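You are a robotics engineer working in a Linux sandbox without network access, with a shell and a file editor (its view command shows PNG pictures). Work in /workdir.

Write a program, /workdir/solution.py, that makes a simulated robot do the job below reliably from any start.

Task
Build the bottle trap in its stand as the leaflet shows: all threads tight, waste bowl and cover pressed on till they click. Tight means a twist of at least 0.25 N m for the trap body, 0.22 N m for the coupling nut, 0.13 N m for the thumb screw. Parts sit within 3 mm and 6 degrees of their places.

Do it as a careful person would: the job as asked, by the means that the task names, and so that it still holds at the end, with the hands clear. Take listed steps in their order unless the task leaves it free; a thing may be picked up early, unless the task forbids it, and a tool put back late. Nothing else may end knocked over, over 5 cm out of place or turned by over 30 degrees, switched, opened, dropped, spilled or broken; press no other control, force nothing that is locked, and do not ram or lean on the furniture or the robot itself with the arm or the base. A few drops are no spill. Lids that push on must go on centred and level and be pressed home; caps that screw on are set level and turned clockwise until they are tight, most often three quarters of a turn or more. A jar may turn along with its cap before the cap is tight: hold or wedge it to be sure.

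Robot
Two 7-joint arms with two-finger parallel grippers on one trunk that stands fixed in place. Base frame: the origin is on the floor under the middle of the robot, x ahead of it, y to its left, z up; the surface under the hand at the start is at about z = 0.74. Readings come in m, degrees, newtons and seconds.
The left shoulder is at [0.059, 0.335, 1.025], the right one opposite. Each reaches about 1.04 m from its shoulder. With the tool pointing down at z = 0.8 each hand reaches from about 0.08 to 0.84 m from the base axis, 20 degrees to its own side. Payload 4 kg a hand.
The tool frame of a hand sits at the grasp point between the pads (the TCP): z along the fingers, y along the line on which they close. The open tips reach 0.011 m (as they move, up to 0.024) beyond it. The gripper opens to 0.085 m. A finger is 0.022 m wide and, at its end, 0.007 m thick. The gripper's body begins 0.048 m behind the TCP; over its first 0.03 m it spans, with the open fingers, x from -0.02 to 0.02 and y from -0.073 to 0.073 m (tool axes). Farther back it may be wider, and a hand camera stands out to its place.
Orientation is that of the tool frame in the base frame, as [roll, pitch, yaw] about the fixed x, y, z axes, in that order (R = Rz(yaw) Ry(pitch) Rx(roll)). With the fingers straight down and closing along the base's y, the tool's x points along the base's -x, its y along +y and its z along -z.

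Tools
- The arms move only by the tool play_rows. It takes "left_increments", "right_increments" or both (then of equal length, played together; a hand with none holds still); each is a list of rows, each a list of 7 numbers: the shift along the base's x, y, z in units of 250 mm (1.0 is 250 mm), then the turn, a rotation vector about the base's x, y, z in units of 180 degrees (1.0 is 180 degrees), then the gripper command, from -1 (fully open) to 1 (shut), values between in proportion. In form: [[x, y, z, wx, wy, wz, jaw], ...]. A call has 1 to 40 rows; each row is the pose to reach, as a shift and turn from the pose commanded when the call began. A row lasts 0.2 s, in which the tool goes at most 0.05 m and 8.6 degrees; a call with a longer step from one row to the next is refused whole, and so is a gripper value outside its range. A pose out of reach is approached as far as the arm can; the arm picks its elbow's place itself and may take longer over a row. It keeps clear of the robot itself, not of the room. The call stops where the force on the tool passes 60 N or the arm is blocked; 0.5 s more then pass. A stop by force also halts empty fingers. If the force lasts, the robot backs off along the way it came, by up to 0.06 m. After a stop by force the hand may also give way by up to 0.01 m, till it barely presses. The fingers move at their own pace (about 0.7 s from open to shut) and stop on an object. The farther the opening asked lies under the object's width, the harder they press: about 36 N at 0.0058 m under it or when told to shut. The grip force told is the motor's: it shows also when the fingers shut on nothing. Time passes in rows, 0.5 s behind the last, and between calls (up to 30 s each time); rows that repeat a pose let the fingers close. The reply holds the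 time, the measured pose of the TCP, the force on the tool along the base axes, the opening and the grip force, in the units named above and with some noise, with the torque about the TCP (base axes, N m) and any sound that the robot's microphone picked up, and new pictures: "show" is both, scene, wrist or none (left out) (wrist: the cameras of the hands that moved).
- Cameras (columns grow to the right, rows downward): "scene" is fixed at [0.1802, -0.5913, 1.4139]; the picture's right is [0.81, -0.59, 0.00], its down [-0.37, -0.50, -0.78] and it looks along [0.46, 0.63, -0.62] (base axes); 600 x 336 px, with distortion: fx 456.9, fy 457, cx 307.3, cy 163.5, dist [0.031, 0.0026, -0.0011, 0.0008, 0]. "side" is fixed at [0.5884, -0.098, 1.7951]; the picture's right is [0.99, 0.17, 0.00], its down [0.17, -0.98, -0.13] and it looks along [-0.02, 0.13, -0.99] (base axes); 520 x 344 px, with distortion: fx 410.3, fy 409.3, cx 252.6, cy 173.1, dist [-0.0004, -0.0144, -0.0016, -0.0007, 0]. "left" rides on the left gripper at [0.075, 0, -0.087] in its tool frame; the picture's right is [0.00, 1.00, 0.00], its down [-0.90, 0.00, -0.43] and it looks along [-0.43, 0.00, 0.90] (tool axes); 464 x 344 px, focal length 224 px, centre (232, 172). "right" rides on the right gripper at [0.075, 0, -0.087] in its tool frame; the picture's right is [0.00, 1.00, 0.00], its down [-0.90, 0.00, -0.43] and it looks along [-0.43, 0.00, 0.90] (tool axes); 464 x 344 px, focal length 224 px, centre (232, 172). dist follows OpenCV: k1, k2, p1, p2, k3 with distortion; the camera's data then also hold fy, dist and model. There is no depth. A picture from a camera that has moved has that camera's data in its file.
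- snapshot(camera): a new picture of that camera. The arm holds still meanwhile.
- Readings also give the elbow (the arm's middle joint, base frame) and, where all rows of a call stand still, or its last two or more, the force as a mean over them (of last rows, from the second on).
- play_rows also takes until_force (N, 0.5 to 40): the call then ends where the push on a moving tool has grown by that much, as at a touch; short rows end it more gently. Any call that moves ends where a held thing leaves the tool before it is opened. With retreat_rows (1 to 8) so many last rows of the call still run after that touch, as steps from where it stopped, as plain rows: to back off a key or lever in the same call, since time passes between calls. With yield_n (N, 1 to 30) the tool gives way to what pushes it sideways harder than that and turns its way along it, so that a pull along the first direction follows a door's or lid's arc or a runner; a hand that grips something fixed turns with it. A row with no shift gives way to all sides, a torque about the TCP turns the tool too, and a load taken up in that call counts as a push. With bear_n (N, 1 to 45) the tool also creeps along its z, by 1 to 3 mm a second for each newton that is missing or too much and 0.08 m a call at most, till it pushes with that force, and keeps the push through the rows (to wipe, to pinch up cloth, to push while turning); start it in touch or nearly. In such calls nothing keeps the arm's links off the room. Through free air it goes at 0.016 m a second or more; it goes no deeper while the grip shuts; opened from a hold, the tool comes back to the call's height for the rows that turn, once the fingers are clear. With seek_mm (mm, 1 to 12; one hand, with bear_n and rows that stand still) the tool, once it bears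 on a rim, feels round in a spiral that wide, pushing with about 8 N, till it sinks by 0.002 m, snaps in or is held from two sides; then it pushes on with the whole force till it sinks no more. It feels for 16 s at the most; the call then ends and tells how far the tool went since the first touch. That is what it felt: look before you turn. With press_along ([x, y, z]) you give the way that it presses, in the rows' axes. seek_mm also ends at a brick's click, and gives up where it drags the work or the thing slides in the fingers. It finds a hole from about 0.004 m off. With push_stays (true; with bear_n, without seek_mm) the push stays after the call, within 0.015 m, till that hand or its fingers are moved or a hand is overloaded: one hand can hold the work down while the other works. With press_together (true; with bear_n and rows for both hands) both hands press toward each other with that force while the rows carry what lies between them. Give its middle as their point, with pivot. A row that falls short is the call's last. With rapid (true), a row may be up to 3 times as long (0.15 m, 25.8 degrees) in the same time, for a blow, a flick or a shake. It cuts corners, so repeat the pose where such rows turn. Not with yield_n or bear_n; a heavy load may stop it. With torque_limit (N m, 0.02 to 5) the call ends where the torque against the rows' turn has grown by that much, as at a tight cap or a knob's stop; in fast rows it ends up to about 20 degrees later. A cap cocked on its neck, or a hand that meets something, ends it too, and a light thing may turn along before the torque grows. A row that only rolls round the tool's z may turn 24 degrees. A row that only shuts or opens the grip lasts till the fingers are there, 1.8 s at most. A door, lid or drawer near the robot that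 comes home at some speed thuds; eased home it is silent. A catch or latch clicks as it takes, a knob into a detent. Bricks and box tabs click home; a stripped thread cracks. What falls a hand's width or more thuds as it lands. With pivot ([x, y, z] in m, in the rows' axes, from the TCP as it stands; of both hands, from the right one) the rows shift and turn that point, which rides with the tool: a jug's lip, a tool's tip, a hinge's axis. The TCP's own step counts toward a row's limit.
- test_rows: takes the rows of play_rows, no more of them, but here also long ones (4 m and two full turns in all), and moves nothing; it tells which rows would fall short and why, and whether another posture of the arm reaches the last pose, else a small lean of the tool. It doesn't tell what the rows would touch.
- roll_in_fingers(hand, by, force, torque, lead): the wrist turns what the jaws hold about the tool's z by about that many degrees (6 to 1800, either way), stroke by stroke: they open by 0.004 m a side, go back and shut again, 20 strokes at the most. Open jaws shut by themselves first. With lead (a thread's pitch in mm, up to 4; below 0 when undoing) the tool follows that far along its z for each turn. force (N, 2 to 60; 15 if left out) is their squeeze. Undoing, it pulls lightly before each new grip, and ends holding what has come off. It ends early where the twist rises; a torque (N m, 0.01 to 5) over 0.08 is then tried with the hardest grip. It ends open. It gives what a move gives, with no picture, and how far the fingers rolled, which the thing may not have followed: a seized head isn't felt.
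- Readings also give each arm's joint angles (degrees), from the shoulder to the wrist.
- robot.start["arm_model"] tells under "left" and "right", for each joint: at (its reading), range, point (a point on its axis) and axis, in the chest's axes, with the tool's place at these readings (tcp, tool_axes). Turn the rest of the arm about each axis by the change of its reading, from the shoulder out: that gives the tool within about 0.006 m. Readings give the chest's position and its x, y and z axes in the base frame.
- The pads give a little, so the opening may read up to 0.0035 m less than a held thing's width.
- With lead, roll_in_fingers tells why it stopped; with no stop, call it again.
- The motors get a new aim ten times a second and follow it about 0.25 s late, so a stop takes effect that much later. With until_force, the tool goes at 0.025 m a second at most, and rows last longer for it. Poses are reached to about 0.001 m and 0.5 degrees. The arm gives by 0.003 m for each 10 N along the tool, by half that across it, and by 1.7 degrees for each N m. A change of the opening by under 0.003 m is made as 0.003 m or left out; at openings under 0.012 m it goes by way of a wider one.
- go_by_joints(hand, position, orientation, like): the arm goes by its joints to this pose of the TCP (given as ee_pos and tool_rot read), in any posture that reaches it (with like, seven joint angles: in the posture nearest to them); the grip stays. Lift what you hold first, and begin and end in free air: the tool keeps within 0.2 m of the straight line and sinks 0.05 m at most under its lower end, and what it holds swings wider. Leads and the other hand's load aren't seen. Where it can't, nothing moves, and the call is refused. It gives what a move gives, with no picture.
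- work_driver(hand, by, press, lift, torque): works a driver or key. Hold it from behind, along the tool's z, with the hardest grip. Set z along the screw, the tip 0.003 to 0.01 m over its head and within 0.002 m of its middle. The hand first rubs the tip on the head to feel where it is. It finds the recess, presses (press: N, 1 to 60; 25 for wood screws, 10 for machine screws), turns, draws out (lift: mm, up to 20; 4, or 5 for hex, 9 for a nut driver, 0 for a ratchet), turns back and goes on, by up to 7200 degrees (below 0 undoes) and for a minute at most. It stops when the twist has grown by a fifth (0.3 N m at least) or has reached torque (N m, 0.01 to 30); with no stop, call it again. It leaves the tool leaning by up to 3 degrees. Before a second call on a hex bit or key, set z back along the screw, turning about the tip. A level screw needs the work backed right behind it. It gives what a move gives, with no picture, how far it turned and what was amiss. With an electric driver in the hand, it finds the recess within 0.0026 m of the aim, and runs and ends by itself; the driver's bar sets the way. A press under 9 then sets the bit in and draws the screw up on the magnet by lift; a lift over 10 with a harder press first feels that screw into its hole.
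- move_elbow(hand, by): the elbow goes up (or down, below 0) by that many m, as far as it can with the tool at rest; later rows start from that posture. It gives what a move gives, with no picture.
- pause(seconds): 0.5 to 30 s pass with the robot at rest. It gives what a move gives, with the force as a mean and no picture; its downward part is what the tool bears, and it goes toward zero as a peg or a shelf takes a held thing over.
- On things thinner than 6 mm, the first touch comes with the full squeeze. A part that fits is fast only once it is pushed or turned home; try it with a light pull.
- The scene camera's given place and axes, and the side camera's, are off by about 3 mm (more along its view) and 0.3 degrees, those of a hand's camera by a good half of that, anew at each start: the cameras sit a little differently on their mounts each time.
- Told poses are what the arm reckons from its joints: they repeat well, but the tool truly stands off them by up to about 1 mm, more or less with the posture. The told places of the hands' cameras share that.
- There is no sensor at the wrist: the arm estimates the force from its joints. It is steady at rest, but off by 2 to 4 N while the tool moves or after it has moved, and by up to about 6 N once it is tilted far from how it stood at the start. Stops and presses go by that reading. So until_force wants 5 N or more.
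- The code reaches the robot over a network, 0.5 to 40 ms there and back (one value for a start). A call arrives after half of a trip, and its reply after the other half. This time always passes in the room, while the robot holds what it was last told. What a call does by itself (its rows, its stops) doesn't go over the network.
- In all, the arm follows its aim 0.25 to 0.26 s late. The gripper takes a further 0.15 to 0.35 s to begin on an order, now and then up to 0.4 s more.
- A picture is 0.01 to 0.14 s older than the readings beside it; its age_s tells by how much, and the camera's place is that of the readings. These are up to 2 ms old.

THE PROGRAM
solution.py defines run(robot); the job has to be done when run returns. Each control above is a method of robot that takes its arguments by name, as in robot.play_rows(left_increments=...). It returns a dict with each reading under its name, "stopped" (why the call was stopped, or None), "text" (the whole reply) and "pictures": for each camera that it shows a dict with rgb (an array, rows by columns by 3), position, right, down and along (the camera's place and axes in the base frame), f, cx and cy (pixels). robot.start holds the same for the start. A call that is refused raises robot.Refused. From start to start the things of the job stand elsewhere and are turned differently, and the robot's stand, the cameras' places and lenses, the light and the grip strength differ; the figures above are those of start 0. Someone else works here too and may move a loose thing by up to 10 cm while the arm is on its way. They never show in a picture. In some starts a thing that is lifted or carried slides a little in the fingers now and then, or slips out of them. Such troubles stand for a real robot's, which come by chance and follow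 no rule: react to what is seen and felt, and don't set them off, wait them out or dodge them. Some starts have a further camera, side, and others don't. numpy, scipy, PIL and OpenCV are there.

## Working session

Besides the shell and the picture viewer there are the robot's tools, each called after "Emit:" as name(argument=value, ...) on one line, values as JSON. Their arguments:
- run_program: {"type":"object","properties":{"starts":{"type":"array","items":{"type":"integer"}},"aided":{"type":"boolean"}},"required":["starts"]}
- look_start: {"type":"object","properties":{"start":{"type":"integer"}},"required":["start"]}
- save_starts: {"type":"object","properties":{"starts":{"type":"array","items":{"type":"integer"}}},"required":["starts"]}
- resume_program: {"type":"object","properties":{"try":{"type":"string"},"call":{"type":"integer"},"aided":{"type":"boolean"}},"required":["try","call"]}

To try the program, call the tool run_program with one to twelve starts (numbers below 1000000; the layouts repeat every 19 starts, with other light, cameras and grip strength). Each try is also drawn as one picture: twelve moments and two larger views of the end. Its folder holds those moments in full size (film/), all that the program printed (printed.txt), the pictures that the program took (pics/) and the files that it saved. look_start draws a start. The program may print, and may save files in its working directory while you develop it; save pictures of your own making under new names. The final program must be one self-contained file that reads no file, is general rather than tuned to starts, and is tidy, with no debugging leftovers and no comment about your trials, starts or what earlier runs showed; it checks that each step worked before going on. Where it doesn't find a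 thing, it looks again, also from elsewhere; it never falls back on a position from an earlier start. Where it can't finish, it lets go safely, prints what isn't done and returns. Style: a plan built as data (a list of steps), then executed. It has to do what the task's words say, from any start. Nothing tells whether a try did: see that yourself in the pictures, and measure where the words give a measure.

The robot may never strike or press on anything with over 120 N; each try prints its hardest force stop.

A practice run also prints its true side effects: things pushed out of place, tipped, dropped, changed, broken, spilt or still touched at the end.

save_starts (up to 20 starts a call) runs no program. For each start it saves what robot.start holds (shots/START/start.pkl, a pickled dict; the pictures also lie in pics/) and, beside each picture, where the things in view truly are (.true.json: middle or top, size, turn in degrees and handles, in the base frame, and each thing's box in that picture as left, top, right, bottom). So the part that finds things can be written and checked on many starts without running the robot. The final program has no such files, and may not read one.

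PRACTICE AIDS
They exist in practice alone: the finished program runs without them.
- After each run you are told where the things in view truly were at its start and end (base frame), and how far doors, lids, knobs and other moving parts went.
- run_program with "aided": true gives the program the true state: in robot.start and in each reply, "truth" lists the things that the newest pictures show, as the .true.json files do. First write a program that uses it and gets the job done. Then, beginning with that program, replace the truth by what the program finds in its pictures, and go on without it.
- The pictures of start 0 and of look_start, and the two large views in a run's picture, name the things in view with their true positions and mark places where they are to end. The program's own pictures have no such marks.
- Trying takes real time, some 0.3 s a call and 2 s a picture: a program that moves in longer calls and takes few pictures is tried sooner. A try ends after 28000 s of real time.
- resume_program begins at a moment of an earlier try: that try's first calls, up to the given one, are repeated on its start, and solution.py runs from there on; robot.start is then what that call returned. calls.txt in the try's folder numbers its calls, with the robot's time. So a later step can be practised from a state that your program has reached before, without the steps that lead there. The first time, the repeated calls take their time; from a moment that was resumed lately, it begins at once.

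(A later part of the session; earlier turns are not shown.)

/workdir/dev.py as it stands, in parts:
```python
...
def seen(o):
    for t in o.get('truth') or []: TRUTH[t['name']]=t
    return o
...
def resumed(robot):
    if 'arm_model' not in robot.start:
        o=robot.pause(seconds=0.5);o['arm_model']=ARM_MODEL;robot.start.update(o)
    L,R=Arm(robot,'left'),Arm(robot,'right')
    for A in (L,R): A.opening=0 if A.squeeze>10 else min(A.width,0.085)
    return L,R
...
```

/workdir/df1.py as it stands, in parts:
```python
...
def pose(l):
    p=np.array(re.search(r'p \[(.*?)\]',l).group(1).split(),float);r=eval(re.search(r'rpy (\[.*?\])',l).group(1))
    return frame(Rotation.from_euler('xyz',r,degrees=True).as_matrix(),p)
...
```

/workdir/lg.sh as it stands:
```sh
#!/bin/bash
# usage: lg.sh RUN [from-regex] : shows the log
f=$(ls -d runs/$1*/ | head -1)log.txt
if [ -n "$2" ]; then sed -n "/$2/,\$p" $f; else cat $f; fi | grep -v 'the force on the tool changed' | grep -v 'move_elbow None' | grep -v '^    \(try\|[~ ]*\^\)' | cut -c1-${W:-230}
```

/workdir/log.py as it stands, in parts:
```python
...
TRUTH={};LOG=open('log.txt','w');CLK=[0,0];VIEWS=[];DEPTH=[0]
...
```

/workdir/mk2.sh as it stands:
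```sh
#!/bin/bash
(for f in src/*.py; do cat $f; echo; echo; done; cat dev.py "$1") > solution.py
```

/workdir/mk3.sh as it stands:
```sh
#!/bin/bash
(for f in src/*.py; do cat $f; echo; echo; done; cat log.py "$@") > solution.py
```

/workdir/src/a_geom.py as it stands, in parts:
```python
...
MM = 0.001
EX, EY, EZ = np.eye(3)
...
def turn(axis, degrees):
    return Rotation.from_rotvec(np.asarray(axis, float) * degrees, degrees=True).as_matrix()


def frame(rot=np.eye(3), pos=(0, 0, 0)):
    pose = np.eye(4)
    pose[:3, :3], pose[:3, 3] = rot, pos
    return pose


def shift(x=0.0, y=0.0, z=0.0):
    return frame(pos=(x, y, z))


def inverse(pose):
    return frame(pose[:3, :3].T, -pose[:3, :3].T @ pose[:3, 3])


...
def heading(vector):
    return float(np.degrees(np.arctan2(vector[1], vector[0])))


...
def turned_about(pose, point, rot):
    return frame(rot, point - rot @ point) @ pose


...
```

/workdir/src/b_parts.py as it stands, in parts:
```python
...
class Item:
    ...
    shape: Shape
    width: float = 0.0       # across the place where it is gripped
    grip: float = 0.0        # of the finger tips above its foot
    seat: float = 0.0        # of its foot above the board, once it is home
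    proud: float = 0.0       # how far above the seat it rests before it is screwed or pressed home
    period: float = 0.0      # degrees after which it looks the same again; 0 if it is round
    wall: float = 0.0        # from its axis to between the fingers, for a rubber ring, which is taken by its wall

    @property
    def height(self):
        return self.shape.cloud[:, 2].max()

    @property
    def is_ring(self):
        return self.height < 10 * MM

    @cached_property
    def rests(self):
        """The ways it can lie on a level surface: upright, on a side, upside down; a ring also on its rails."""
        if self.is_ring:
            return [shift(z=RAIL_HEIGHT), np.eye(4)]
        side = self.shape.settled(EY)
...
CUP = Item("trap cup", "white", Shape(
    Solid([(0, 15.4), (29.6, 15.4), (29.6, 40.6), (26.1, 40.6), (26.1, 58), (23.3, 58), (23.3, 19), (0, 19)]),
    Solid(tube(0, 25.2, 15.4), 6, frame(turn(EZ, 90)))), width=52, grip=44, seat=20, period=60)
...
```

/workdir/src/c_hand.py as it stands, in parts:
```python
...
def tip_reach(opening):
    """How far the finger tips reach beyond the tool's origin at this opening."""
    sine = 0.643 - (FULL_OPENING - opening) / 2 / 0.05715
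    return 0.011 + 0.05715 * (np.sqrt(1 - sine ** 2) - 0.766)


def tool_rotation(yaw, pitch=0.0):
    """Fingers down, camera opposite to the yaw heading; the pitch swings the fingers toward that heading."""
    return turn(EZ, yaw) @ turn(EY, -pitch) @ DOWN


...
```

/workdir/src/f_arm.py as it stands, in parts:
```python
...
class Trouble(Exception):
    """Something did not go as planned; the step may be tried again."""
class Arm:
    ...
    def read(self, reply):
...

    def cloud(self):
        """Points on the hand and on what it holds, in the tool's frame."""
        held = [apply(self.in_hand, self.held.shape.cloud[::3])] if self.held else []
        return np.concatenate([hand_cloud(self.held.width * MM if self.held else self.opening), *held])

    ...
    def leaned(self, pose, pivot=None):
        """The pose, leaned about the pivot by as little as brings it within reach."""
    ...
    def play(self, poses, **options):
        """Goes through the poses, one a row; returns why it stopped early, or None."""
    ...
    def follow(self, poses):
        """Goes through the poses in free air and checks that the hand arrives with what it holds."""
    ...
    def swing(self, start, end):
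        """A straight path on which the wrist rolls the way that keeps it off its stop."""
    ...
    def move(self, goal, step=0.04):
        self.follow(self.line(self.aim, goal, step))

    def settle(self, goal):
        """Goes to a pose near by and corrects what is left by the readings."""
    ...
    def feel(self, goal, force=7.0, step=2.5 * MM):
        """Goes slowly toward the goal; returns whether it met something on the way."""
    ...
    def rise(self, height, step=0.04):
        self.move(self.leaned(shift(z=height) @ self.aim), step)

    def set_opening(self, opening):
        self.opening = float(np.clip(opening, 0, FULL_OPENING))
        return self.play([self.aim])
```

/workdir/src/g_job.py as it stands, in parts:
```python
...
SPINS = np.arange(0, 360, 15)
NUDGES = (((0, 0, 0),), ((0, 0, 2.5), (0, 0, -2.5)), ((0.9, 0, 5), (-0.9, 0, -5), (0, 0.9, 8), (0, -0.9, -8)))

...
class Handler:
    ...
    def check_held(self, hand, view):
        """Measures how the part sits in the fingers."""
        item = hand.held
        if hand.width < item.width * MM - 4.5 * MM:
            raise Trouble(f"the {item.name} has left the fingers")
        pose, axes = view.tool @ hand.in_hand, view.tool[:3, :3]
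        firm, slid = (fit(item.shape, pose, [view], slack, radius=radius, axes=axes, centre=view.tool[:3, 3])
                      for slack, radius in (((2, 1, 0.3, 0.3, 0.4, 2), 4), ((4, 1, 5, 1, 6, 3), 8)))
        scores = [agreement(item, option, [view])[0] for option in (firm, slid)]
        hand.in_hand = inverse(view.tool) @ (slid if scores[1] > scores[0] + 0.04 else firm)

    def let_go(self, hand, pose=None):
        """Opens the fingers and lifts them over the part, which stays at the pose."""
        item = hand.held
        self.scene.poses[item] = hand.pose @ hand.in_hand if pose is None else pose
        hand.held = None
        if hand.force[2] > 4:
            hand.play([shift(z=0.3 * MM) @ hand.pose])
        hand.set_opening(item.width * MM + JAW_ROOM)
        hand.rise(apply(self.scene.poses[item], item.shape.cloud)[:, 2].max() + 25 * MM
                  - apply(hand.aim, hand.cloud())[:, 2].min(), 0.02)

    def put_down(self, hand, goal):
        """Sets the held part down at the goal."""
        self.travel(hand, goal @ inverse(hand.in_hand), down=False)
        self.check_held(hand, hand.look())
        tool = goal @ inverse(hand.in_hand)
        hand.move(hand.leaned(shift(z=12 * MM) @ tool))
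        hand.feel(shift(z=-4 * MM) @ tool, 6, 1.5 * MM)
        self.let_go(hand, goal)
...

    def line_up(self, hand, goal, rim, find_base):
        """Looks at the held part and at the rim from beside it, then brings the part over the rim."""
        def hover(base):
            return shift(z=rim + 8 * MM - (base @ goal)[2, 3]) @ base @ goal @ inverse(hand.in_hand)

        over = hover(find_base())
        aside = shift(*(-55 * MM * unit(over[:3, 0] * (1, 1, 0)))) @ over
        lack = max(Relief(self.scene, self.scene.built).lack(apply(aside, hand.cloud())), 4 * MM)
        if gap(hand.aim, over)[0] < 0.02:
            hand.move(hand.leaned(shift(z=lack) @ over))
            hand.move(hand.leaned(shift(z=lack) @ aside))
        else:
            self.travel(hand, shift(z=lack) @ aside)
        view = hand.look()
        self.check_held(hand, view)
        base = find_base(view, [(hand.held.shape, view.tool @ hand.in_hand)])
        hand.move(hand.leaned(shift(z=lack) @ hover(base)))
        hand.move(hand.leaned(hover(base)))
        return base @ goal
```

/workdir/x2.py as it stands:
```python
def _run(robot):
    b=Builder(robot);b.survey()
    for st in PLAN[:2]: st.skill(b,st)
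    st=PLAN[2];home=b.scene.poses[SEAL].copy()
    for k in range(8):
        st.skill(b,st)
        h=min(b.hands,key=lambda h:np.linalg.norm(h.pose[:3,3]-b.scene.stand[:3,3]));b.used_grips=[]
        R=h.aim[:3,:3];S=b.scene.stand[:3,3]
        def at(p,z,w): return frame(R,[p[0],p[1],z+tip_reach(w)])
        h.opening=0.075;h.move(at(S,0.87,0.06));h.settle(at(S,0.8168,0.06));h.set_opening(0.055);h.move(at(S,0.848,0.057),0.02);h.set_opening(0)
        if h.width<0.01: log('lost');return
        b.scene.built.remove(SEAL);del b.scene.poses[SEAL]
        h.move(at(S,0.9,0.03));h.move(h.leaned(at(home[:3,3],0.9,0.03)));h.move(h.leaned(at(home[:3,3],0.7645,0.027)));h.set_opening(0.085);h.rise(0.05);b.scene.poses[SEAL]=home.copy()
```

```bash
cd /workdir; ./lg.sh 036 | head -50; for r in 032 034 035; do ./lg.sh $r | grep 'trap cup  '; ./lg.sh $r '==== trap cup' | sed -n '3,14p' | cut -c1-170; done
```

```text
  37   88.2      feel: True r [456.6 -65.1 779.7] F[0.2 0.  2.5] T[ 0.01 -0.07 -0.01] w 30.0 g 0 goal [456.3 -64.6 765.6] 
  38   88.9    feel_board: right 0.14
  43  107.6      feel: True l [456.3 -24.9 779.6] F[-0.7 -0.3  0.9] T[ 0.01 -0.19  0.07] w 30.0 g 0 goal [456.3 -24.6 765.6] 
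  44  108.3    feel_board: left 0.04
  44  108.3  survey: 
      fibre washer   0.81 [ 641.9 -128.8  763.3] yaw 0.0 tilt 0.1 TRUE [ 641. -129.] yaw -90.0 tilt 0 z [0.763, 0.767]
      coupling nut   0.80 [542.7 334.  755.9] yaw 0.3 tilt 0.2 TRUE [544. 335.] yaw 14.0 tilt 0 z [0.756, 0.785]
      hair sieve     0.79 [459.6  30.2 756.3] yaw 2.9 tilt 0.1 TRUE [460.  32.] yaw -22.0 tilt 0 z [0.756, 0.805]
      trap body      0.78 [640.4 220.3 756. ] yaw 90.5 tilt 0.1 TRUE [641. 221.] yaw 90.0 tilt 0 z [0.756, 0.832]
      waste strainer 0.77 [ 478.4 -285.7  756.2] yaw 0.0 tilt 0.1 TRUE [ 478. -285.] yaw -161.0 tilt 0 z [0.756, 0.775]
      waste cover    0.77 [ 590.9 -210.3  756.3] yaw -0.0 tilt 0.0 TRUE [ 590. -210.] yaw 71.0 tilt 0 z [0.756, 0.775]
      waste bowl     0.76 [ 461.1 -129.   756.2] yaw 0.1 tilt 0.0 TRUE [ 461. -129.] yaw -90.0 tilt 0 z [0.756, 0.804]
      trap cup       0.75 [460.4 129.6 756.2] yaw 69.4 tilt 0.2 TRUE [461. 131.] yaw -90.0 tilt 0 z [0.756, 0.814]
      dip pipe       0.73 [550.2 220.2 756.2] yaw 2.7 tilt 0.1 TRUE [551. 221.] yaw -90.0 tilt 0 z [0.756, 0.883]
      pipe washer    0.68 [459.8 219.9 763.2] yaw 0.0 tilt 0.0 TRUE [461. 221.] yaw -90.0 tilt 0 z [0.763, 0.77]
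      slip ring      0.66 [459.7 305.  763.1] yaw 0.0 tilt 0.0 TRUE [461. 306.] yaw -90.0 tilt 0 z [0.763, 0.768]
      thumb screw    0.64 [ 474.4 -217.1  763. ] yaw -52.3 tilt 89.0 TRUE [ 494. -205.] yaw -54.0 tilt 90 z [0.754, 0.776]
      waste gasket   0.62 [ 551.5 -128.9  763.3] yaw 0.0 tilt 0.0 TRUE [ 551. -129.] yaw -90.0 tilt 0 z [0.763, 0.768]
      cup seal       0.52 [640.9 130.  763. ] yaw -0.2 tilt 0.1 TRUE [641. 131.] yaw -90.0 tilt 0 z [0.763, 0.768]
 stand [586.3   0.7 756. ] yaw 0.1 tilt 0.0TRUE [586.   1.] yaw -90.0 tilt 0 z [0.756, 0.79]
  44  108.3  insert ==== trap cup
  44  108.3    choose: left pitch 0 posture [ 0.46 40.85 -6.53] -> [ 0.64 66.37 -2.42]
  48  114.6      confirm: 0.74/0.75 [460.3 130.  756.2] yaw 69.4 tilt 0.3 TRUE [461. 131.] yaw -90.0 tilt 0 z [0.756, 0.814]
  51  116.7      confirm: 0.68/0.75 [460.3 129.8 756.2] yaw 69.4 tilt 0.2 TRUE [461. 131.] yaw -90.0 tilt 0 z [0.756, 0.814]
  56  121.3      feel: False l [460.2 130.1 821.5] F[-1.1 -0.7  1.6] T[ 0.1  -0.22  0.21] w 62.0 g 0 goal [460.1 129.9 820.9] 
  62  127.1    pick: l [459.6 128.9 851.8] F[-1.3 -0.6 -0.4] T[ 0.1  -0.18  0.01] w 52.0 g 36
  65  130.7    check_held: in hand [-0.1  1.4 65.4] axis [  0.11   0.08 -57.3 ] | [537.2  26.3 802.1] yaw 61.2 tilt 0.2 TRUE [538.  27.] yaw -100.0 tilt 0 z [0.802, 0.86]
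  65  130.7    find_tower: stand 0.82 [585.5   0.2 756. ] yaw 0.2 tilt 0.0 TRUE [586.   1.] yaw -90.0 tilt 0 z [0.756, 0.79]
  72  137.1    feel: True l [586.1   1.4 855. ] F[-0.5  0.4  2.4] T[ 0.06 -0.02  0.15] w 52.0 g 35 goal [586.2   1.5 837.4] foot 789.6
  77  140.7    check_held: in hand [ 0.2  2.  65.4] axis [  0.21   0.08 -57.3 ] | [538.8  28.  801.3] yaw 61.1 tilt 0.3 TRUE [539.  29.] yaw -100.0 tilt 0 z [0.801, 0.859]
  77  140.7    find_tower: stand 0.83 [585.6  -0.2 756. ] yaw 0.3 tilt 0.0 TRUE [586.   1.] yaw -90.0 tilt 0 z [0.756, 0.79]
  84  147.4    feel: True l [585.9   1.7 854.6] F[-1.4 -1.2  1.1] T[ 0.26 -0.05 -0.01] w 52.0 g 36 goal [586.2   1.8 837.4] foot 789.2
  90  152.7    feel: True l [586.9   1.5 855.6] F[-1.   0.   1.1] T[ 0.03 -0.14 -0.02] w 52.0 g 36 goal [586.4   1.7 837.4] foot 790.2
  95  156.1    check_held: in hand [-0.2  1.8 65.3] axis [  0.26   0.09 -57.3 ] | [537.7  29.5 801.4] yaw 60.1 tilt 0.2 TRUE [539.  31.] yaw -102.0 tilt 0 z [0.801, 0.859]
  95  156.1    find_tower: stand 0.82 [585.5   0.1 756. ] yaw 0.2 tilt 0.0 TRUE [586.   1.] yaw -90.0 tilt 0 z [0.756, 0.79]
 102  162.6    feel: True l [587.2   2.4 855.4] F[ 0.5 -1.1  0.7] T[ 0.17 -0.01  0.13] w 52.0 g 35 goal [586.7   2.6 837.4] foot 790.0
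 108  168.0    feel: True l [586.7   0.6 855.5] F[-0.7 -0.4  1.1] T[ 0.16 -0.13  0.09] w 52.0 g 35 goal [586.1   0.9 837.4] foot 790.1
 114  173.6    feel: True l [585.8   1.3 853.4] F[-1.4 -1.4  2.2] T[ 0.12 -0.17  0.11] w 52.0 g 36 goal [585.4   2.3 837.4] foot 788.0
 120  179.2    feel: True l [588.3   1.4 855.5] F[-0.9 -0.1  1.5] T[ 0.04 -0.17  0.16] w 52.0 g 35 goal [587.5   1.1 837.4] foot 790.1
 121  179.9  Traceback (most recent call last):
  File "solution.py", line 1619, in run
  File "solution.py", line 1625, in _run
    for st in PLAN[:2]: st.skill(b,st)
  File "solution.py", line 1578, in g
  File "solution.py", line 1355, in insert
    place = self.thread_in(hand, goal, self.rim(step), partial(self.find_tower, step.guide), 0 if step.early else 4 * MM)
  File "solution.py", line 1257, in thread_in
    raise Trouble(f"the {item.name} does not go in")
<run_path>.Trouble: the trap cup does not go in

      trap cup       0.76 [460.3 129.6 756.3] yaw 60.0 tilt 0.2 TRUE [461. 131.] yaw -90.0 tilt 0 z [0.756, 0.814]
  49  115.0      confirm: 0.72/0.76 [460.2 129.9 756.3] yaw 60.0 tilt 0.2 TRUE [461. 131.] yaw -90.0 tilt 0 z [0.756, 0.814]
  52  117.2      confirm: 0.67/0.76 [460.  129.9 756.3] yaw 60.0 tilt 0.2 TRUE [461. 131.] yaw -90.0 tilt 0 z [0.756, 0.814]
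  57  121.7      feel: False l [459.9 129.7 819.9] F[-1.2 -0.7  2.7] T[ 0.03 -0.24  0.24] w 62.0 g 0 goal [459.8 130.  821. ] 
  63  127.5    pick: l [459.5 130.2 851.8] F[-0.8 -0.9 -0.1] T[ 0.18 -0.1   0.04] w 51.6 g 36
  66  131.2    check_held: in hand [ 0.5  1.4 64.7] axis [ -0.15  -0.14 -57.3 ] | [537.8  26.3 802.1] yaw 62.3 tilt 0.2 TRUE [538.  27.] yaw -89.0 tilt 0 z [0.801, 0.86]
  66  131.2    find_tower: stand 0.82 [585.4   0.1 756. ] yaw 0.2 tilt 0.0 TRUE [586.   1.] yaw -90.0 tilt 0 z [0.756, 0.79]
  73  138.9    feel: True l [585.8   1.5 841.1] F[-1.7 -0.2  2.1] T[ 0.01 -0.25  0.15] w 51.6 g 35 goal [585.7   1.4 836.7] foot 776.4
  77  142.0    inspect: True 0.69 [585.1  -0.3 776.1] yaw 61.8 tilt 0.2 vs [585.4   0.1 776. ] TRUE [586.   1.] yaw -91.0 tilt 0 z [0.776, 0.834]
  77  142.0  insert ==== hair sieve
  77  142.0    choose: left pitch 0 posture [ 0.51 46.88 -5.75] -> [ 0.64 68.42 -2.6 ]
  80  145.2      confirm: 0.73/0.78 [459.   30.9 756.5] yaw -1.3 tilt 0.1 TRUE [460.  32.] yaw -22.0 tilt 0 z [0.756, 0.805]
  83  147.4      confirm: 0.72/0.78 [458.8  31.  756.5] yaw -1.3 tilt 0.2 TRUE [460.  32.] yaw -22.0 tilt 0 z [0.756, 0.805]
      trap cup       0.76 [460.3 129.6 756.3] yaw 59.8 tilt 0.2 TRUE [461. 131.] yaw -90.0 tilt 0 z [0.756, 0.814]
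  49  113.7      confirm: 0.72/0.76 [460.5 129.8 756.3] yaw 59.8 tilt 0.2 TRUE [461. 131.] yaw -90.0 tilt 0 z [0.756, 0.814]
  52  115.8      confirm: 0.67/0.76 [460.5 130.  756.3] yaw 59.8 tilt 0.2 TRUE [461. 131.] yaw -90.0 tilt 0 z [0.756, 0.814]
  57  120.5      feel: False l [460.5 129.8 820.7] F[-1.6 -0.5  1.9] T[ 0.08 -0.27  0.04] w 62.0 g 0 goal [460.3 130.1 820.9] 
  63  126.3    pick: l [460.6 130.4 851.4] F[-1.6 -0.5 -0.7] T[ 0.   -0.24  0.01] w 51.2 g 35
  66  129.9    check_held: in hand [-0.4  1.1 65. ] axis [ -0.01   0.15 -57.3 ] | [538.2  27.1 802.1] yaw 61.2 tilt 0.2 TRUE [538.  28.] yaw -89.0 tilt 0 z [0.802, 0.86]
  66  129.9    find_tower: stand 0.81 [585.5  -0.  756. ] yaw 0.2 tilt 0.0 TRUE [586.   1.] yaw -90.0 tilt 0 z [0.756, 0.79]
  73  137.9    feel: True l [586.2   1.1 841.3] F[-0.3  0.1  2. ] T[ 0.12 -0.12  0.09] w 51.2 g 35 goal [586.5   0.9 837. ] foot 776.3
  77  141.0    inspect: True 0.69 [585.   -0.3 776.3] yaw 61.0 tilt 0.2 vs [585.5  -0.  776. ] TRUE [586.   1.] yaw -90.0 tilt 0 z [0.776, 0.834]
  77  141.0  insert ==== hair sieve
  77  141.0    choose: left pitch 0 posture [ 0.51 46.9  -6.34] -> [ 0.64 68.46 -2.59]
  80  144.4      confirm: 0.74/0.78 [459.3  31.  756.4] yaw -0.7 tilt 0.1 TRUE [460.  32.] yaw -22.0 tilt 0 z [0.756, 0.805]
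  83  146.5      confirm: 0.70/0.78 [459.1  30.9 756.5] yaw -0.7 tilt 0.2 TRUE [460.  32.] yaw -22.0 tilt 0 z [0.756, 0.805]
      trap cup       0.76 [460.3 129.6 756.4] yaw 59.3 tilt 0.2 TRUE [461. 131.] yaw -90.0 tilt 0 z [0.756, 0.814]
  48  115.5      confirm: 0.72/0.76 [460.2 129.7 756.4] yaw 59.3 tilt 0.2 TRUE [461. 131.] yaw -90.0 tilt 0 z [0.756, 0.814]
  51  117.7      confirm: 0.70/0.76 [460.3 129.9 756.4] yaw 59.3 tilt 0.2 TRUE [461. 131.] yaw -90.0 tilt 0 z [0.756, 0.814]
  56  122.2      feel: False l [460.4 130.1 820.9] F[-1.9  0.1  2.2] T[-0.07 -0.24  0.12] w 62.0 g 0 goal [460.1 130.  821. ] 
  62  128.2    pick: l [460.4 129.8 851.5] F[-0.8 -0.7 -1.4] T[ 0.03 -0.2  -0.06] w 51.2 g 35
  65  131.8    check_held: in hand [ 0.4  1.6 64.4] axis [ -0.01  -0.13 -57.3 ] | [538.   26.8 802.3] yaw 61.8 tilt 0.1 TRUE [538.  28.] yaw -89.0 tilt 0 z [0.801, 0.86]
  65  131.8    find_tower: stand 0.81 [585.6  -0.  756. ] yaw 0.3 tilt 0.0 TRUE [586.   1.] yaw -90.0 tilt 0 z [0.756, 0.79]
  72  139.6    feel: True l [586.3   1.3 840.9] F[-2.5  0.2  2.8] T[ 0.02 -0.29  0.18] w 51.2 g 35 goal [586.1   1.4 836.4] foot 776.5
  76  142.6    inspect: True 0.68 [585.4  -0.1 776.1] yaw 61.5 tilt 0.1 vs [585.6  -0.  776. ] TRUE [586.   1.] yaw -91.0 tilt 0 z [0.776, 0.834]
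  76  142.6  insert ==== hair sieve
  76  142.6    choose: left pitch 0 posture [ 0.51 46.85 -7.26] -> [ 0.64 68.47 -2.64]
  79  145.9      confirm: 0.73/0.78 [459.   30.8 756.5] yaw 0.2 tilt 0.1 TRUE [460.  32.] yaw -22.0 tilt 0 z [0.756, 0.805]
  82  148.0      confirm: 0.72/0.78 [458.8  31.1 756.5] yaw 0.2 tilt 0.2 TRUE [460.  32.] yaw -22.0 tilt 0 z [0.756, 0.805]
```

```bash
cd /workdir; python3 - <<'E'
p='src/g_job.py';s=open(p).read()
a=s.index("        item = hand.held\n        for nudges in");b=s.index('    def line_up')
s=s[:a]+'''        item = hand.held
        for nudges in NUDGES:
            place = self.line_up(hand, goal, rim, find_base)
            home = place[2, 3] + min(2.5 * MM, (rim - place[2, 3]) / 2)
            for x, y in nudges:
                tool = shift(x * MM, y * MM) @ place @ inverse(hand.in_hand)
                hand.settle(shift(z=rim + 2.5 * MM - place[2, 3]) @ tool)
                hand.feel(shift(z=-press_on) @ tool, step=2 * MM)
                if item is CUP and hand.load[2, 3] > home:
                    self.find_key(hand, tool, place[:3, 3], rim)
                if hand.load[2, 3] < home:
                    return frame(turn(EZ, heading(hand.load[:3, 0])), place[:3, 3])
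                hand.rise(rim + 3 * MM - hand.load[2, 3], 0.01)
        raise Trouble(f"the {item.name} does not go in")

    def find_key(self, hand, tool, axis, rim):
        """Turns a hexagon foot to and fro on the rim of its socket, ever farther, until it sinks in."""
        spin, lift = 0.0, shift(z=rim - 6 * MM - axis[2])
        for wanted in (side * angle for angle in range(3, 34, 3) for side in (1, -1)):
            hand.play([hand.leaned(lift @ turned_about(tool, axis, turn(EZ, angle)))
                       for angle in np.linspace(spin, wanted, int(abs(wanted - spin) / 6) + 2)[1:]])
            spin = wanted
            if hand.load[2, 3] < rim - 3.5 * MM:
                hand.feel(shift(z=-4 * MM) @ turned_about(tool, axis, turn(EZ, spin)), step=2 * MM)
                return

'''+s[b:]
s=s.replace("NUDGES = (((0, 0, 0),), ((0, 0, 2.5), (0, 0, -2.5)), ((0.9, 0, 5), (-0.9, 0, -5), (0, 0.9, 8), (0, -0.9, -8)))","NUDGES = ([(0, 0)], [(0, 0)], [(1, 0), (-1, 0), (0, 1), (0, -1)])")
s=s.replace("self.scene.poses[item] = hand.pose @ hand.in_hand if pose is None else pose","self.scene.poses[item] = hand.load if pose is None else pose")
open(p,'w').write(s)
p='src/f_arm.py';s=open(p).read()
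s=s.replace('''    def cloud(self):''','''    @property
    def load(self):
        """The pose of the held part."""
        return self.pose @ self.in_hand

    def cloud(self):''')
open(p,'w').write(s)
E
./mk3.sh x2.py
```

```text
(no output)
```

Emit:
run_program(starts=[7], aided=true)

```text
start 7: the program ran to its end; ended at 342 s after 235 calls; force stops 0; side effects: none; picture: runs/037_start7/film.png
truly, at the start (base frame, m): trap cup middle [0.461, 0.131, 0.785], turned -90.0 degrees; hair sieve middle [0.46, 0.032, 0.78], turned -22.0 degrees; cup seal middle [0.641, 0.131, 0.765], turned -90.0 degrees; dip pipe middle [0.551, 0.221, 0.819], turned -90.0 degrees; pipe washer middle [0.461, 0.221, 0.766], turned -90.0 degrees; slip ring middle [0.461, 0.306, 0.765], turned -90.0 degrees; waste gasket middle [0.551, -0.129, 0.765], turned -90.0 degrees; fibre washer middle [0.641, -0.129, 0.765], turned -90.0 degrees; waste strainer middle [0.478, -0.285, 0.765], turned -161.0 degrees; trap body middle [0.641, 0.241, 0.794], turned 90.0 degrees; coupling nut middle [0.544, 0.335, 0.77], turned 14.0 degrees; waste bowl middle [0.461, -0.129, 0.78], turned -90.0 degrees; thumb screw middle [0.492, -0.203, 0.765], turned -143.0 degrees; waste cover middle [0.59, -0.21, 0.765], turned 71.0 degrees; trap stand middle [0.586, 0.001, 0.773], turned -90.0 degrees; trap parts board middle [0.546, 0.001, 0.759], turned -90.0 degrees
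truly, at the end (base frame, m): trap cup middle [0.585, 0.001, 0.805], turned -90.0 degrees; hair sieve middle [0.585, 0.0, 0.819], turned -22.0 degrees; cup seal middle [0.584, 0.0, 0.829], turned -88.0 degrees; dip pipe middle [0.551, 0.221, 0.819], turned -90.0 degrees; pipe washer middle [0.461, 0.221, 0.766], turned -90.0 degrees; slip ring middle [0.461, 0.306, 0.765], turned -90.0 degrees; waste gasket middle [0.551, -0.129, 0.765], turned -90.0 degrees; fibre washer middle [0.641, -0.129, 0.765], turned -90.0 degrees; waste strainer middle [0.478, -0.285, 0.765], turned -161.0 degrees; trap body middle [0.641, 0.241, 0.794], turned 90.0 degrees; coupling nut middle [0.544, 0.335, 0.77], turned 14.0 degrees; waste bowl middle [0.461, -0.129, 0.78], turned -90.0 degrees; thumb screw middle [0.494, -0.206, 0.765], turned -54.0 degrees; waste cover middle [0.59, -0.21, 0.765], turned 71.0 degrees; trap stand middle [0.586, 0.001, 0.773], turned -90.0 degrees; trap parts board middle [0.546, 0.001, 0.759], turned -90.0 degrees
truly, parts that move: brown mailer left inner wall turns from 90 (shut) to 0 (open) degrees: 0 at the start, 0 to 0 on the way, 0 at the end; brown mailer left front ear turns from 90 (shut) to 0 (open) degrees: -0 at the start, -0 to -0 on the way, -0 at the end
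EXC Trouble('the cup seal stays hanging')
```

```bash
cd /workdir; ./lg.sh 037 '==== cup seal' | grep -v 'confirm\|feel: F'| head -120
```

```text
 108  175.5  drop_over ==== cup seal
 108  175.5    choose: left pitch 0 posture [ 0.6  55.3  54.28] -> [ 0.62 63.69 40.5 ]
 125  191.2    pick: l [613.9 123.9 819.1] F[-0.5 -1.2 -0.7] T[ 0.25 -0.12  0.02] w 5.2 g 34
 128  194.3    check_held: in hand [  0.8 -26.7  25.3] axis [  0.52   0.19 -57.3 ] | [571.2  52.1 856.2] yaw 0.2 tilt 0.4 TRUE [571.  53.] yaw -89.0 tilt 4 z [0.855, 0.864]
 128  194.3    find_tower: trap cup 0.52 [586.1  -0.3 776. ] yaw 62.8 tilt 0.0 TRUE [586.   1.] yaw -89.0 tilt 0 z [0.776, 0.834]
 138  202.0    let_go l [559.2  -6.5 869.7] F[-0.3 -1.6  1.8] T[ 0.22 -0.09  0.12] w 5.2 g 34 part [585.3  -0.1 844.5] yaw 0.3 tilt 0.4
 146  211.1      find_tower: trap cup 0.54 [586.   -0.2 776. ] yaw 62.8 tilt 0.0 TRUE [586.   1.] yaw -89.0 tilt 0 z [0.776, 0.834]
 146  211.1    find_ring: 0.42 [585.5  -0.7 826.8] yaw -148.8 tilt 18.6 high side 22 top 841.1 TRUE [585.   1.] yaw -88.0 tilt 20 z [0.814, 0.844]
 153  224.2    feel: True l [585.5  -1.1 841.7] F[-2.4 -0.4  5.2] T[ 0.16 -0.05  0.06] w 52.8 g 4 goal [586.   -0.2 821.7] 
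 162  234.4      find_tower: trap cup 0.49 [585.5  -0.8 776. ] yaw 62.8 tilt 0.0 TRUE [586.   1.] yaw -90.0 tilt 0 z [0.776, 0.834]
 162  234.4    find_ring: 0.34 [585.1  -0.8 827. ] yaw 179.8 tilt 17.8 high side 4 top 840.9 TRUE [585.   0.] yaw -89.0 tilt 20 z [0.813, 0.845]
 169  247.7    feel: True l [585.1  -0.8 842.3] F[-1.2 -0.2  3.2] T[ 0.23 -0.11  0.12] w 52.8 g 4 goal [585.5  -0.8 821.7] 
 178  257.6      find_tower: trap cup 0.54 [584.9  -0.3 776. ] yaw 62.8 tilt 0.0 TRUE [586.   1.] yaw -90.0 tilt 0 z [0.776, 0.834]
 178  257.6    find_ring: 0.37 [584.1  -0.5 828.1] yaw -149.2 tilt 16.8 high side 25 top 841.6 TRUE [585.   1.] yaw -89.0 tilt 20 z [0.813, 0.844]
 184  269.5    feel: True l [584.7  -1.6 840.7] F[-1.   0.4  4.4] T[-0.09 -0.01  0.05] w 52.8 g 1 goal [584.9  -0.3 821.7] 
 193  279.9      find_tower: trap cup 0.53 [585.1  -1.1 776. ] yaw 62.8 tilt 0.0 TRUE [586.   1.] yaw -90.0 tilt 0 z [0.776, 0.834]
 193  279.9    find_ring: 0.36 [584.4  -1.6 826.5] yaw -149.1 tilt 21.1 high side 25 top 842.0 TRUE [584.   0.] yaw -88.0 tilt 21 z [0.813, 0.846]
 200  292.9    feel: True l [584.6  -2.2 840.2] F[-2.6 -1.   5.1] T[ 0.24 -0.31 -0.02] w 53.2 g 2 goal [585.1  -1.1 821.7] 
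 209  303.1      find_tower: trap cup 0.52 [585.2  -1.1 776. ] yaw 62.8 tilt 0.0 TRUE [586.   1.] yaw -90.0 tilt 0 z [0.776, 0.834]
 209  303.1    find_ring: 0.30 [584.5  -1.7 826.1] yaw -149.2 tilt 20.8 high side 26 top 841.5 TRUE [585.   0.] yaw -88.0 tilt 21 z [0.813, 0.845]
 216  316.1    feel: True l [584.2  -2.1 840.4] F[-1.5  0.   5.8] T[ 0.21 -0.06  0.15] w 53.6 g 1 goal [585.2  -1.1 821.7] 
 225  326.0      find_tower: trap cup 0.54 [585.1  -1.1 776. ] yaw 62.8 tilt 0.0 TRUE [586.   0.] yaw -90.0 tilt 0 z [0.776, 0.834]
 225  326.0    find_ring: 0.33 [584.1  -1.2 827.7] yaw -149.7 tilt 18.4 high side 29 top 841.9 TRUE [585.   0.] yaw -88.0 tilt 21 z [0.813, 0.845]
 232  338.9    feel: True l [586.   -1.7 839.4] F[-1.7 -1.4 -0.2] T[ 0.2  -0.19  0.14] w 63.2 g 0 goal [585.1  -1.1 821.7] 
 235  342.4  Traceback (most recent call last):
  File "solution.py", line 1637, in run
  File "solution.py", line 1646, in _run
    st.skill(b,st)
  File "solution.py", line 1596, in g
  File "solution.py", line 1405, in drop_over
    raise Trouble(f"the {item.name} stays hanging")
<run_path>.Trouble: the cup seal stays hanging
```

```bash
cd /workdir; cat > x1.py <<'E'
def run(robot):
    L,R=resumed(robot);A=L;T=TRUTH
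    def st(tag):
        seen(robot.snapshot(camera='left'));t=T['cup seal'];print(tag,t['centre'],t['tilt'],t['foot_top_z'],'w %.1f tip %.1f'%(A.width*1000,(A.pose[2,3]-tip_reach(A.width))*1000),A.force,A.squeeze,A.reply['stopped'],T['trap cup']['centre'],T['trap cup']['tilt'])
    st('start');C=np.array([0.5857,-0.0002,0.829]);hs=22
    def at(pitch,c,w=0.058,below=0.003): return frame(tool_rotation(hs+180,pitch),c)@shift(z=below-tip_reach(w))
    # fingers along the ring's axis
    A.opening=0.07
    g=at(-20,C);print(g[:3,2])
    A.follow(A.swing(A.aim,shift(z=0.05)@g));A.move(shift(z=0.01)@g,0.01);A.settle(g);st('down')
    for w in (60,57,54):
        A.set_opening(w*MM);st('w%d'%w)
    piv=C+turn(EZ,hs)@[0.025,0,0.009]
    for k in range(1,6):
        P=turned_about(g,piv,turn(turn(EZ,hs)@EY,4*k));A.play([P]*2);st('rot%d'%k)
    print(P[:3,2])
    P2=at(0,np.r_[C[:2],0.8375]);A.settle(P2);st('centre')
    for k in range(1,7):
        A.play([shift(z=-0.003*k)@P2]*2);st('low%d'%k)
    A.set_opening(0.075);st('open')
    for k in range(3):
        A.rise(0.04);G=frame(tool_rotation(0),[0.55+0.02*k,0.05,0.92]);A.move(G);e=[]
        for i in range(10):
            e.append(np.round((A.pose-G)[:2,3]*1000,1));A.aim=A.pose;A.play([G])
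        print(*e)
E
./mk2.sh x1.py
```

```text
(no output)
```

Emit:
resume_program(try="037_start7", call=146, aided=true)

```text
start 7: the program ran to its end; ended at 271 s after 83 calls; force stops 0; side effects: none; picture: runs/038_start7/film.png
truly, at the start (base frame, m): trap cup middle [0.461, 0.131, 0.785], turned -90.0 degrees; hair sieve middle [0.46, 0.032, 0.78], turned -22.0 degrees; cup seal middle [0.641, 0.131, 0.765], turned -90.0 degrees; dip pipe middle [0.551, 0.221, 0.819], turned -90.0 degrees; pipe washer middle [0.461, 0.221, 0.766], turned -90.0 degrees; slip ring middle [0.461, 0.306, 0.765], turned -90.0 degrees; waste gasket middle [0.551, -0.129, 0.765], turned -90.0 degrees; fibre washer middle [0.641, -0.129, 0.765], turned -90.0 degrees; waste strainer middle [0.478, -0.285, 0.765], turned -161.0 degrees; trap body middle [0.641, 0.241, 0.794], turned 90.0 degrees; coupling nut middle [0.544, 0.335, 0.77], turned 14.0 degrees; waste bowl middle [0.461, -0.129, 0.78], turned -90.0 degrees; thumb screw middle [0.492, -0.203, 0.765], turned -143.0 degrees; waste cover middle [0.59, -0.21, 0.765], turned 71.0 degrees; trap stand middle [0.586, 0.001, 0.773], turned -90.0 degrees; trap parts board middle [0.546, 0.001, 0.759], turned -90.0 degrees
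truly, at the end (base frame, m): trap cup middle [0.586, 0.001, 0.805], turned -90.0 degrees; hair sieve middle [0.587, 0.0, 0.819], turned -20.0 degrees; cup seal middle [0.586, 0.0, 0.818], turned -90.0 degrees; dip pipe middle [0.551, 0.221, 0.819], turned -90.0 degrees; pipe washer middle [0.461, 0.221, 0.766], turned -90.0 degrees; slip ring middle [0.461, 0.306, 0.765], turned -90.0 degrees; waste gasket middle [0.551, -0.129, 0.765], turned -90.0 degrees; fibre washer middle [0.641, -0.129, 0.765], turned -90.0 degrees; waste strainer middle [0.478, -0.285, 0.765], turned -161.0 degrees; trap body middle [0.641, 0.241, 0.794], turned 90.0 degrees; coupling nut middle [0.544, 0.335, 0.77], turned 14.0 degrees; waste bowl middle [0.461, -0.129, 0.78], turned -90.0 degrees; thumb screw middle [0.494, -0.206, 0.765], turned -54.0 degrees; waste cover middle [0.59, -0.21, 0.765], turned 71.0 degrees; trap stand middle [0.586, 0.001, 0.773], turned -90.0 degrees; trap parts board middle [0.546, 0.001, 0.759], turned -90.0 degrees
truly, parts that move: brown mailer left inner wall turns from 90 (shut) to 0 (open) degrees: 0 at the start, 0 to 0 on the way, 0 at the end; brown mailer left front ear turns from 90 (shut) to 0 (open) degrees: -0 at the start, -0 to -0 on the way, -0 at the end
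start [0.585, 0.001, 0.829] 20 [0.814, 0.844] w 16.0 tip 875.4 [-0.7 -0.2  1.5] 0.0 None [0.586, 0.001, 0.805] 0
[ 0.317  0.128 -0.94 ]
down [0.585, 0.001, 0.829] 20 [0.814, 0.844] w 70.4 tip 828.2 [-1.2 -1.8  0.7] 0.0 None [0.586, 0.001, 0.805] 0
w60 [0.585, 0.0, 0.829] 20 [0.814, 0.844] w 60.4 tip 825.6 [-2.  -1.8  0.4] 0.0 None [0.586, 0.001, 0.805] 0
w57 [0.585, 0.0, 0.829] 20 [0.814, 0.844] w 59.6 tip 825.5 [-2.2 -1.8  0.5] 9.3 None [0.587, 0.001, 0.805] 0
w54 [0.585, 0.0, 0.829] 20 [0.814, 0.844] w 59.6 tip 825.6 [-2.2 -1.9  0.6] 26.2 None [0.587, 0.001, 0.805] 0
rot1 [0.585, 0.0, 0.831] 16 [0.818, 0.843] w 59.6 tip 827.5 [-1.6 -0.9  0.7] 26.7 None [0.586, 0.001, 0.805] 0
rot2 [0.585, 0.0, 0.832] 13 [0.822, 0.843] w 59.6 tip 829.3 [-1.2 -0.1  0.2] 26.7 None [0.586, 0.0, 0.805] 0
rot3 [0.585, 0.0, 0.835] 8 [0.827, 0.842] w 59.6 tip 831.9 [-0.3 -0.9 -0.8] 0.1 None [0.586, 0.001, 0.805] 0
rot4 [0.584, 0.0, 0.836] 4 [0.831, 0.841] w 59.6 tip 833.5 [-0.5 -0.9 -0.1] 27.2 None [0.586, 0.001, 0.805] 0
rot5 [0.584, -0.001, 0.837] 2 [0.834, 0.841] w 59.6 tip 834.9 [-1.1 -2.1  0.6] 27.0 None [0.586, 0.001, 0.805] 0
[-0.  0. -1.]
centre [0.586, -0.001, 0.837] 2 [0.833, 0.841] w 59.6 tip 834.7 [-1.3 -1.3  0.6] 26.7 None [0.586, 0.001, 0.805] 0
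low1 [0.586, 0.0, 0.833] 2 [0.83, 0.837] w 59.6 tip 830.8 [-1.5 -1.5  1.4] 27.3 None [0.586, 0.001, 0.805] 0
low2 [0.586, 0.0, 0.831] 2 [0.827, 0.834] w 59.6 tip 828.4 [-1.6 -1.8  1.8] 27.3 None [0.586, 0.001, 0.805] 0
low3 [0.586, 0.0, 0.827] 2 [0.824, 0.831] w 59.6 tip 824.6 [-1.1 -1.4  2. ] 26.5 None [0.586, 0.001, 0.805] 0
low4 [0.586, 0.0, 0.825] 2 [0.822, 0.829] w 59.6 tip 823.0 [-1.1 -1.9  2. ] 26.4 None [0.586, 0.001, 0.805] 0
low5 [0.586, 0.0, 0.822] 2 [0.818, 0.826] w 59.6 tip 819.4 [-1.4 -1.8  2. ] 27.2 None [0.586, 0.001, 0.805] 0
low6 [0.586, 0.0, 0.819] 2 [0.816, 0.823] w 59.6 tip 816.5 [-0.9 -1.9  2.7] 27.1 None [0.586, 0.001, 0.805] 0
open [0.586, 0.0, 0.818] 0 [0.816, 0.821] w 75.6 tip 821.0 [-1. -2.  2.] 0.0 None [0.586, 0.001, 0.805] 0
[-0.4 -0.1] [0.8 0.6] [-0.7 -0.9] [0.6 0.2] [-0.8  0.3] [ 0.6 -0.1] [-0.8 -0.5] [0.7 0.6] [ 0.1 -0.3] [-0.2 -0.3]
[-0.   0.6] [-0.1  0. ] [-0.   0.1] [ 0.4 -0.9] [-0.   0.6] [-0.1  0.4] [ 0.4 -0.3] [-0.3 -0.1] [-0.3 -0.2] [-0.3  0. ]
[0.2 1. ] [-0.  -0.6] [-0.  -0.4] [ 0.1 -0.4] [-0.4  0.3] [0.2 0.2] [0.4 0. ] [0.3 0. ] [-0.5  0.5] [-0.1 -0.5]
```

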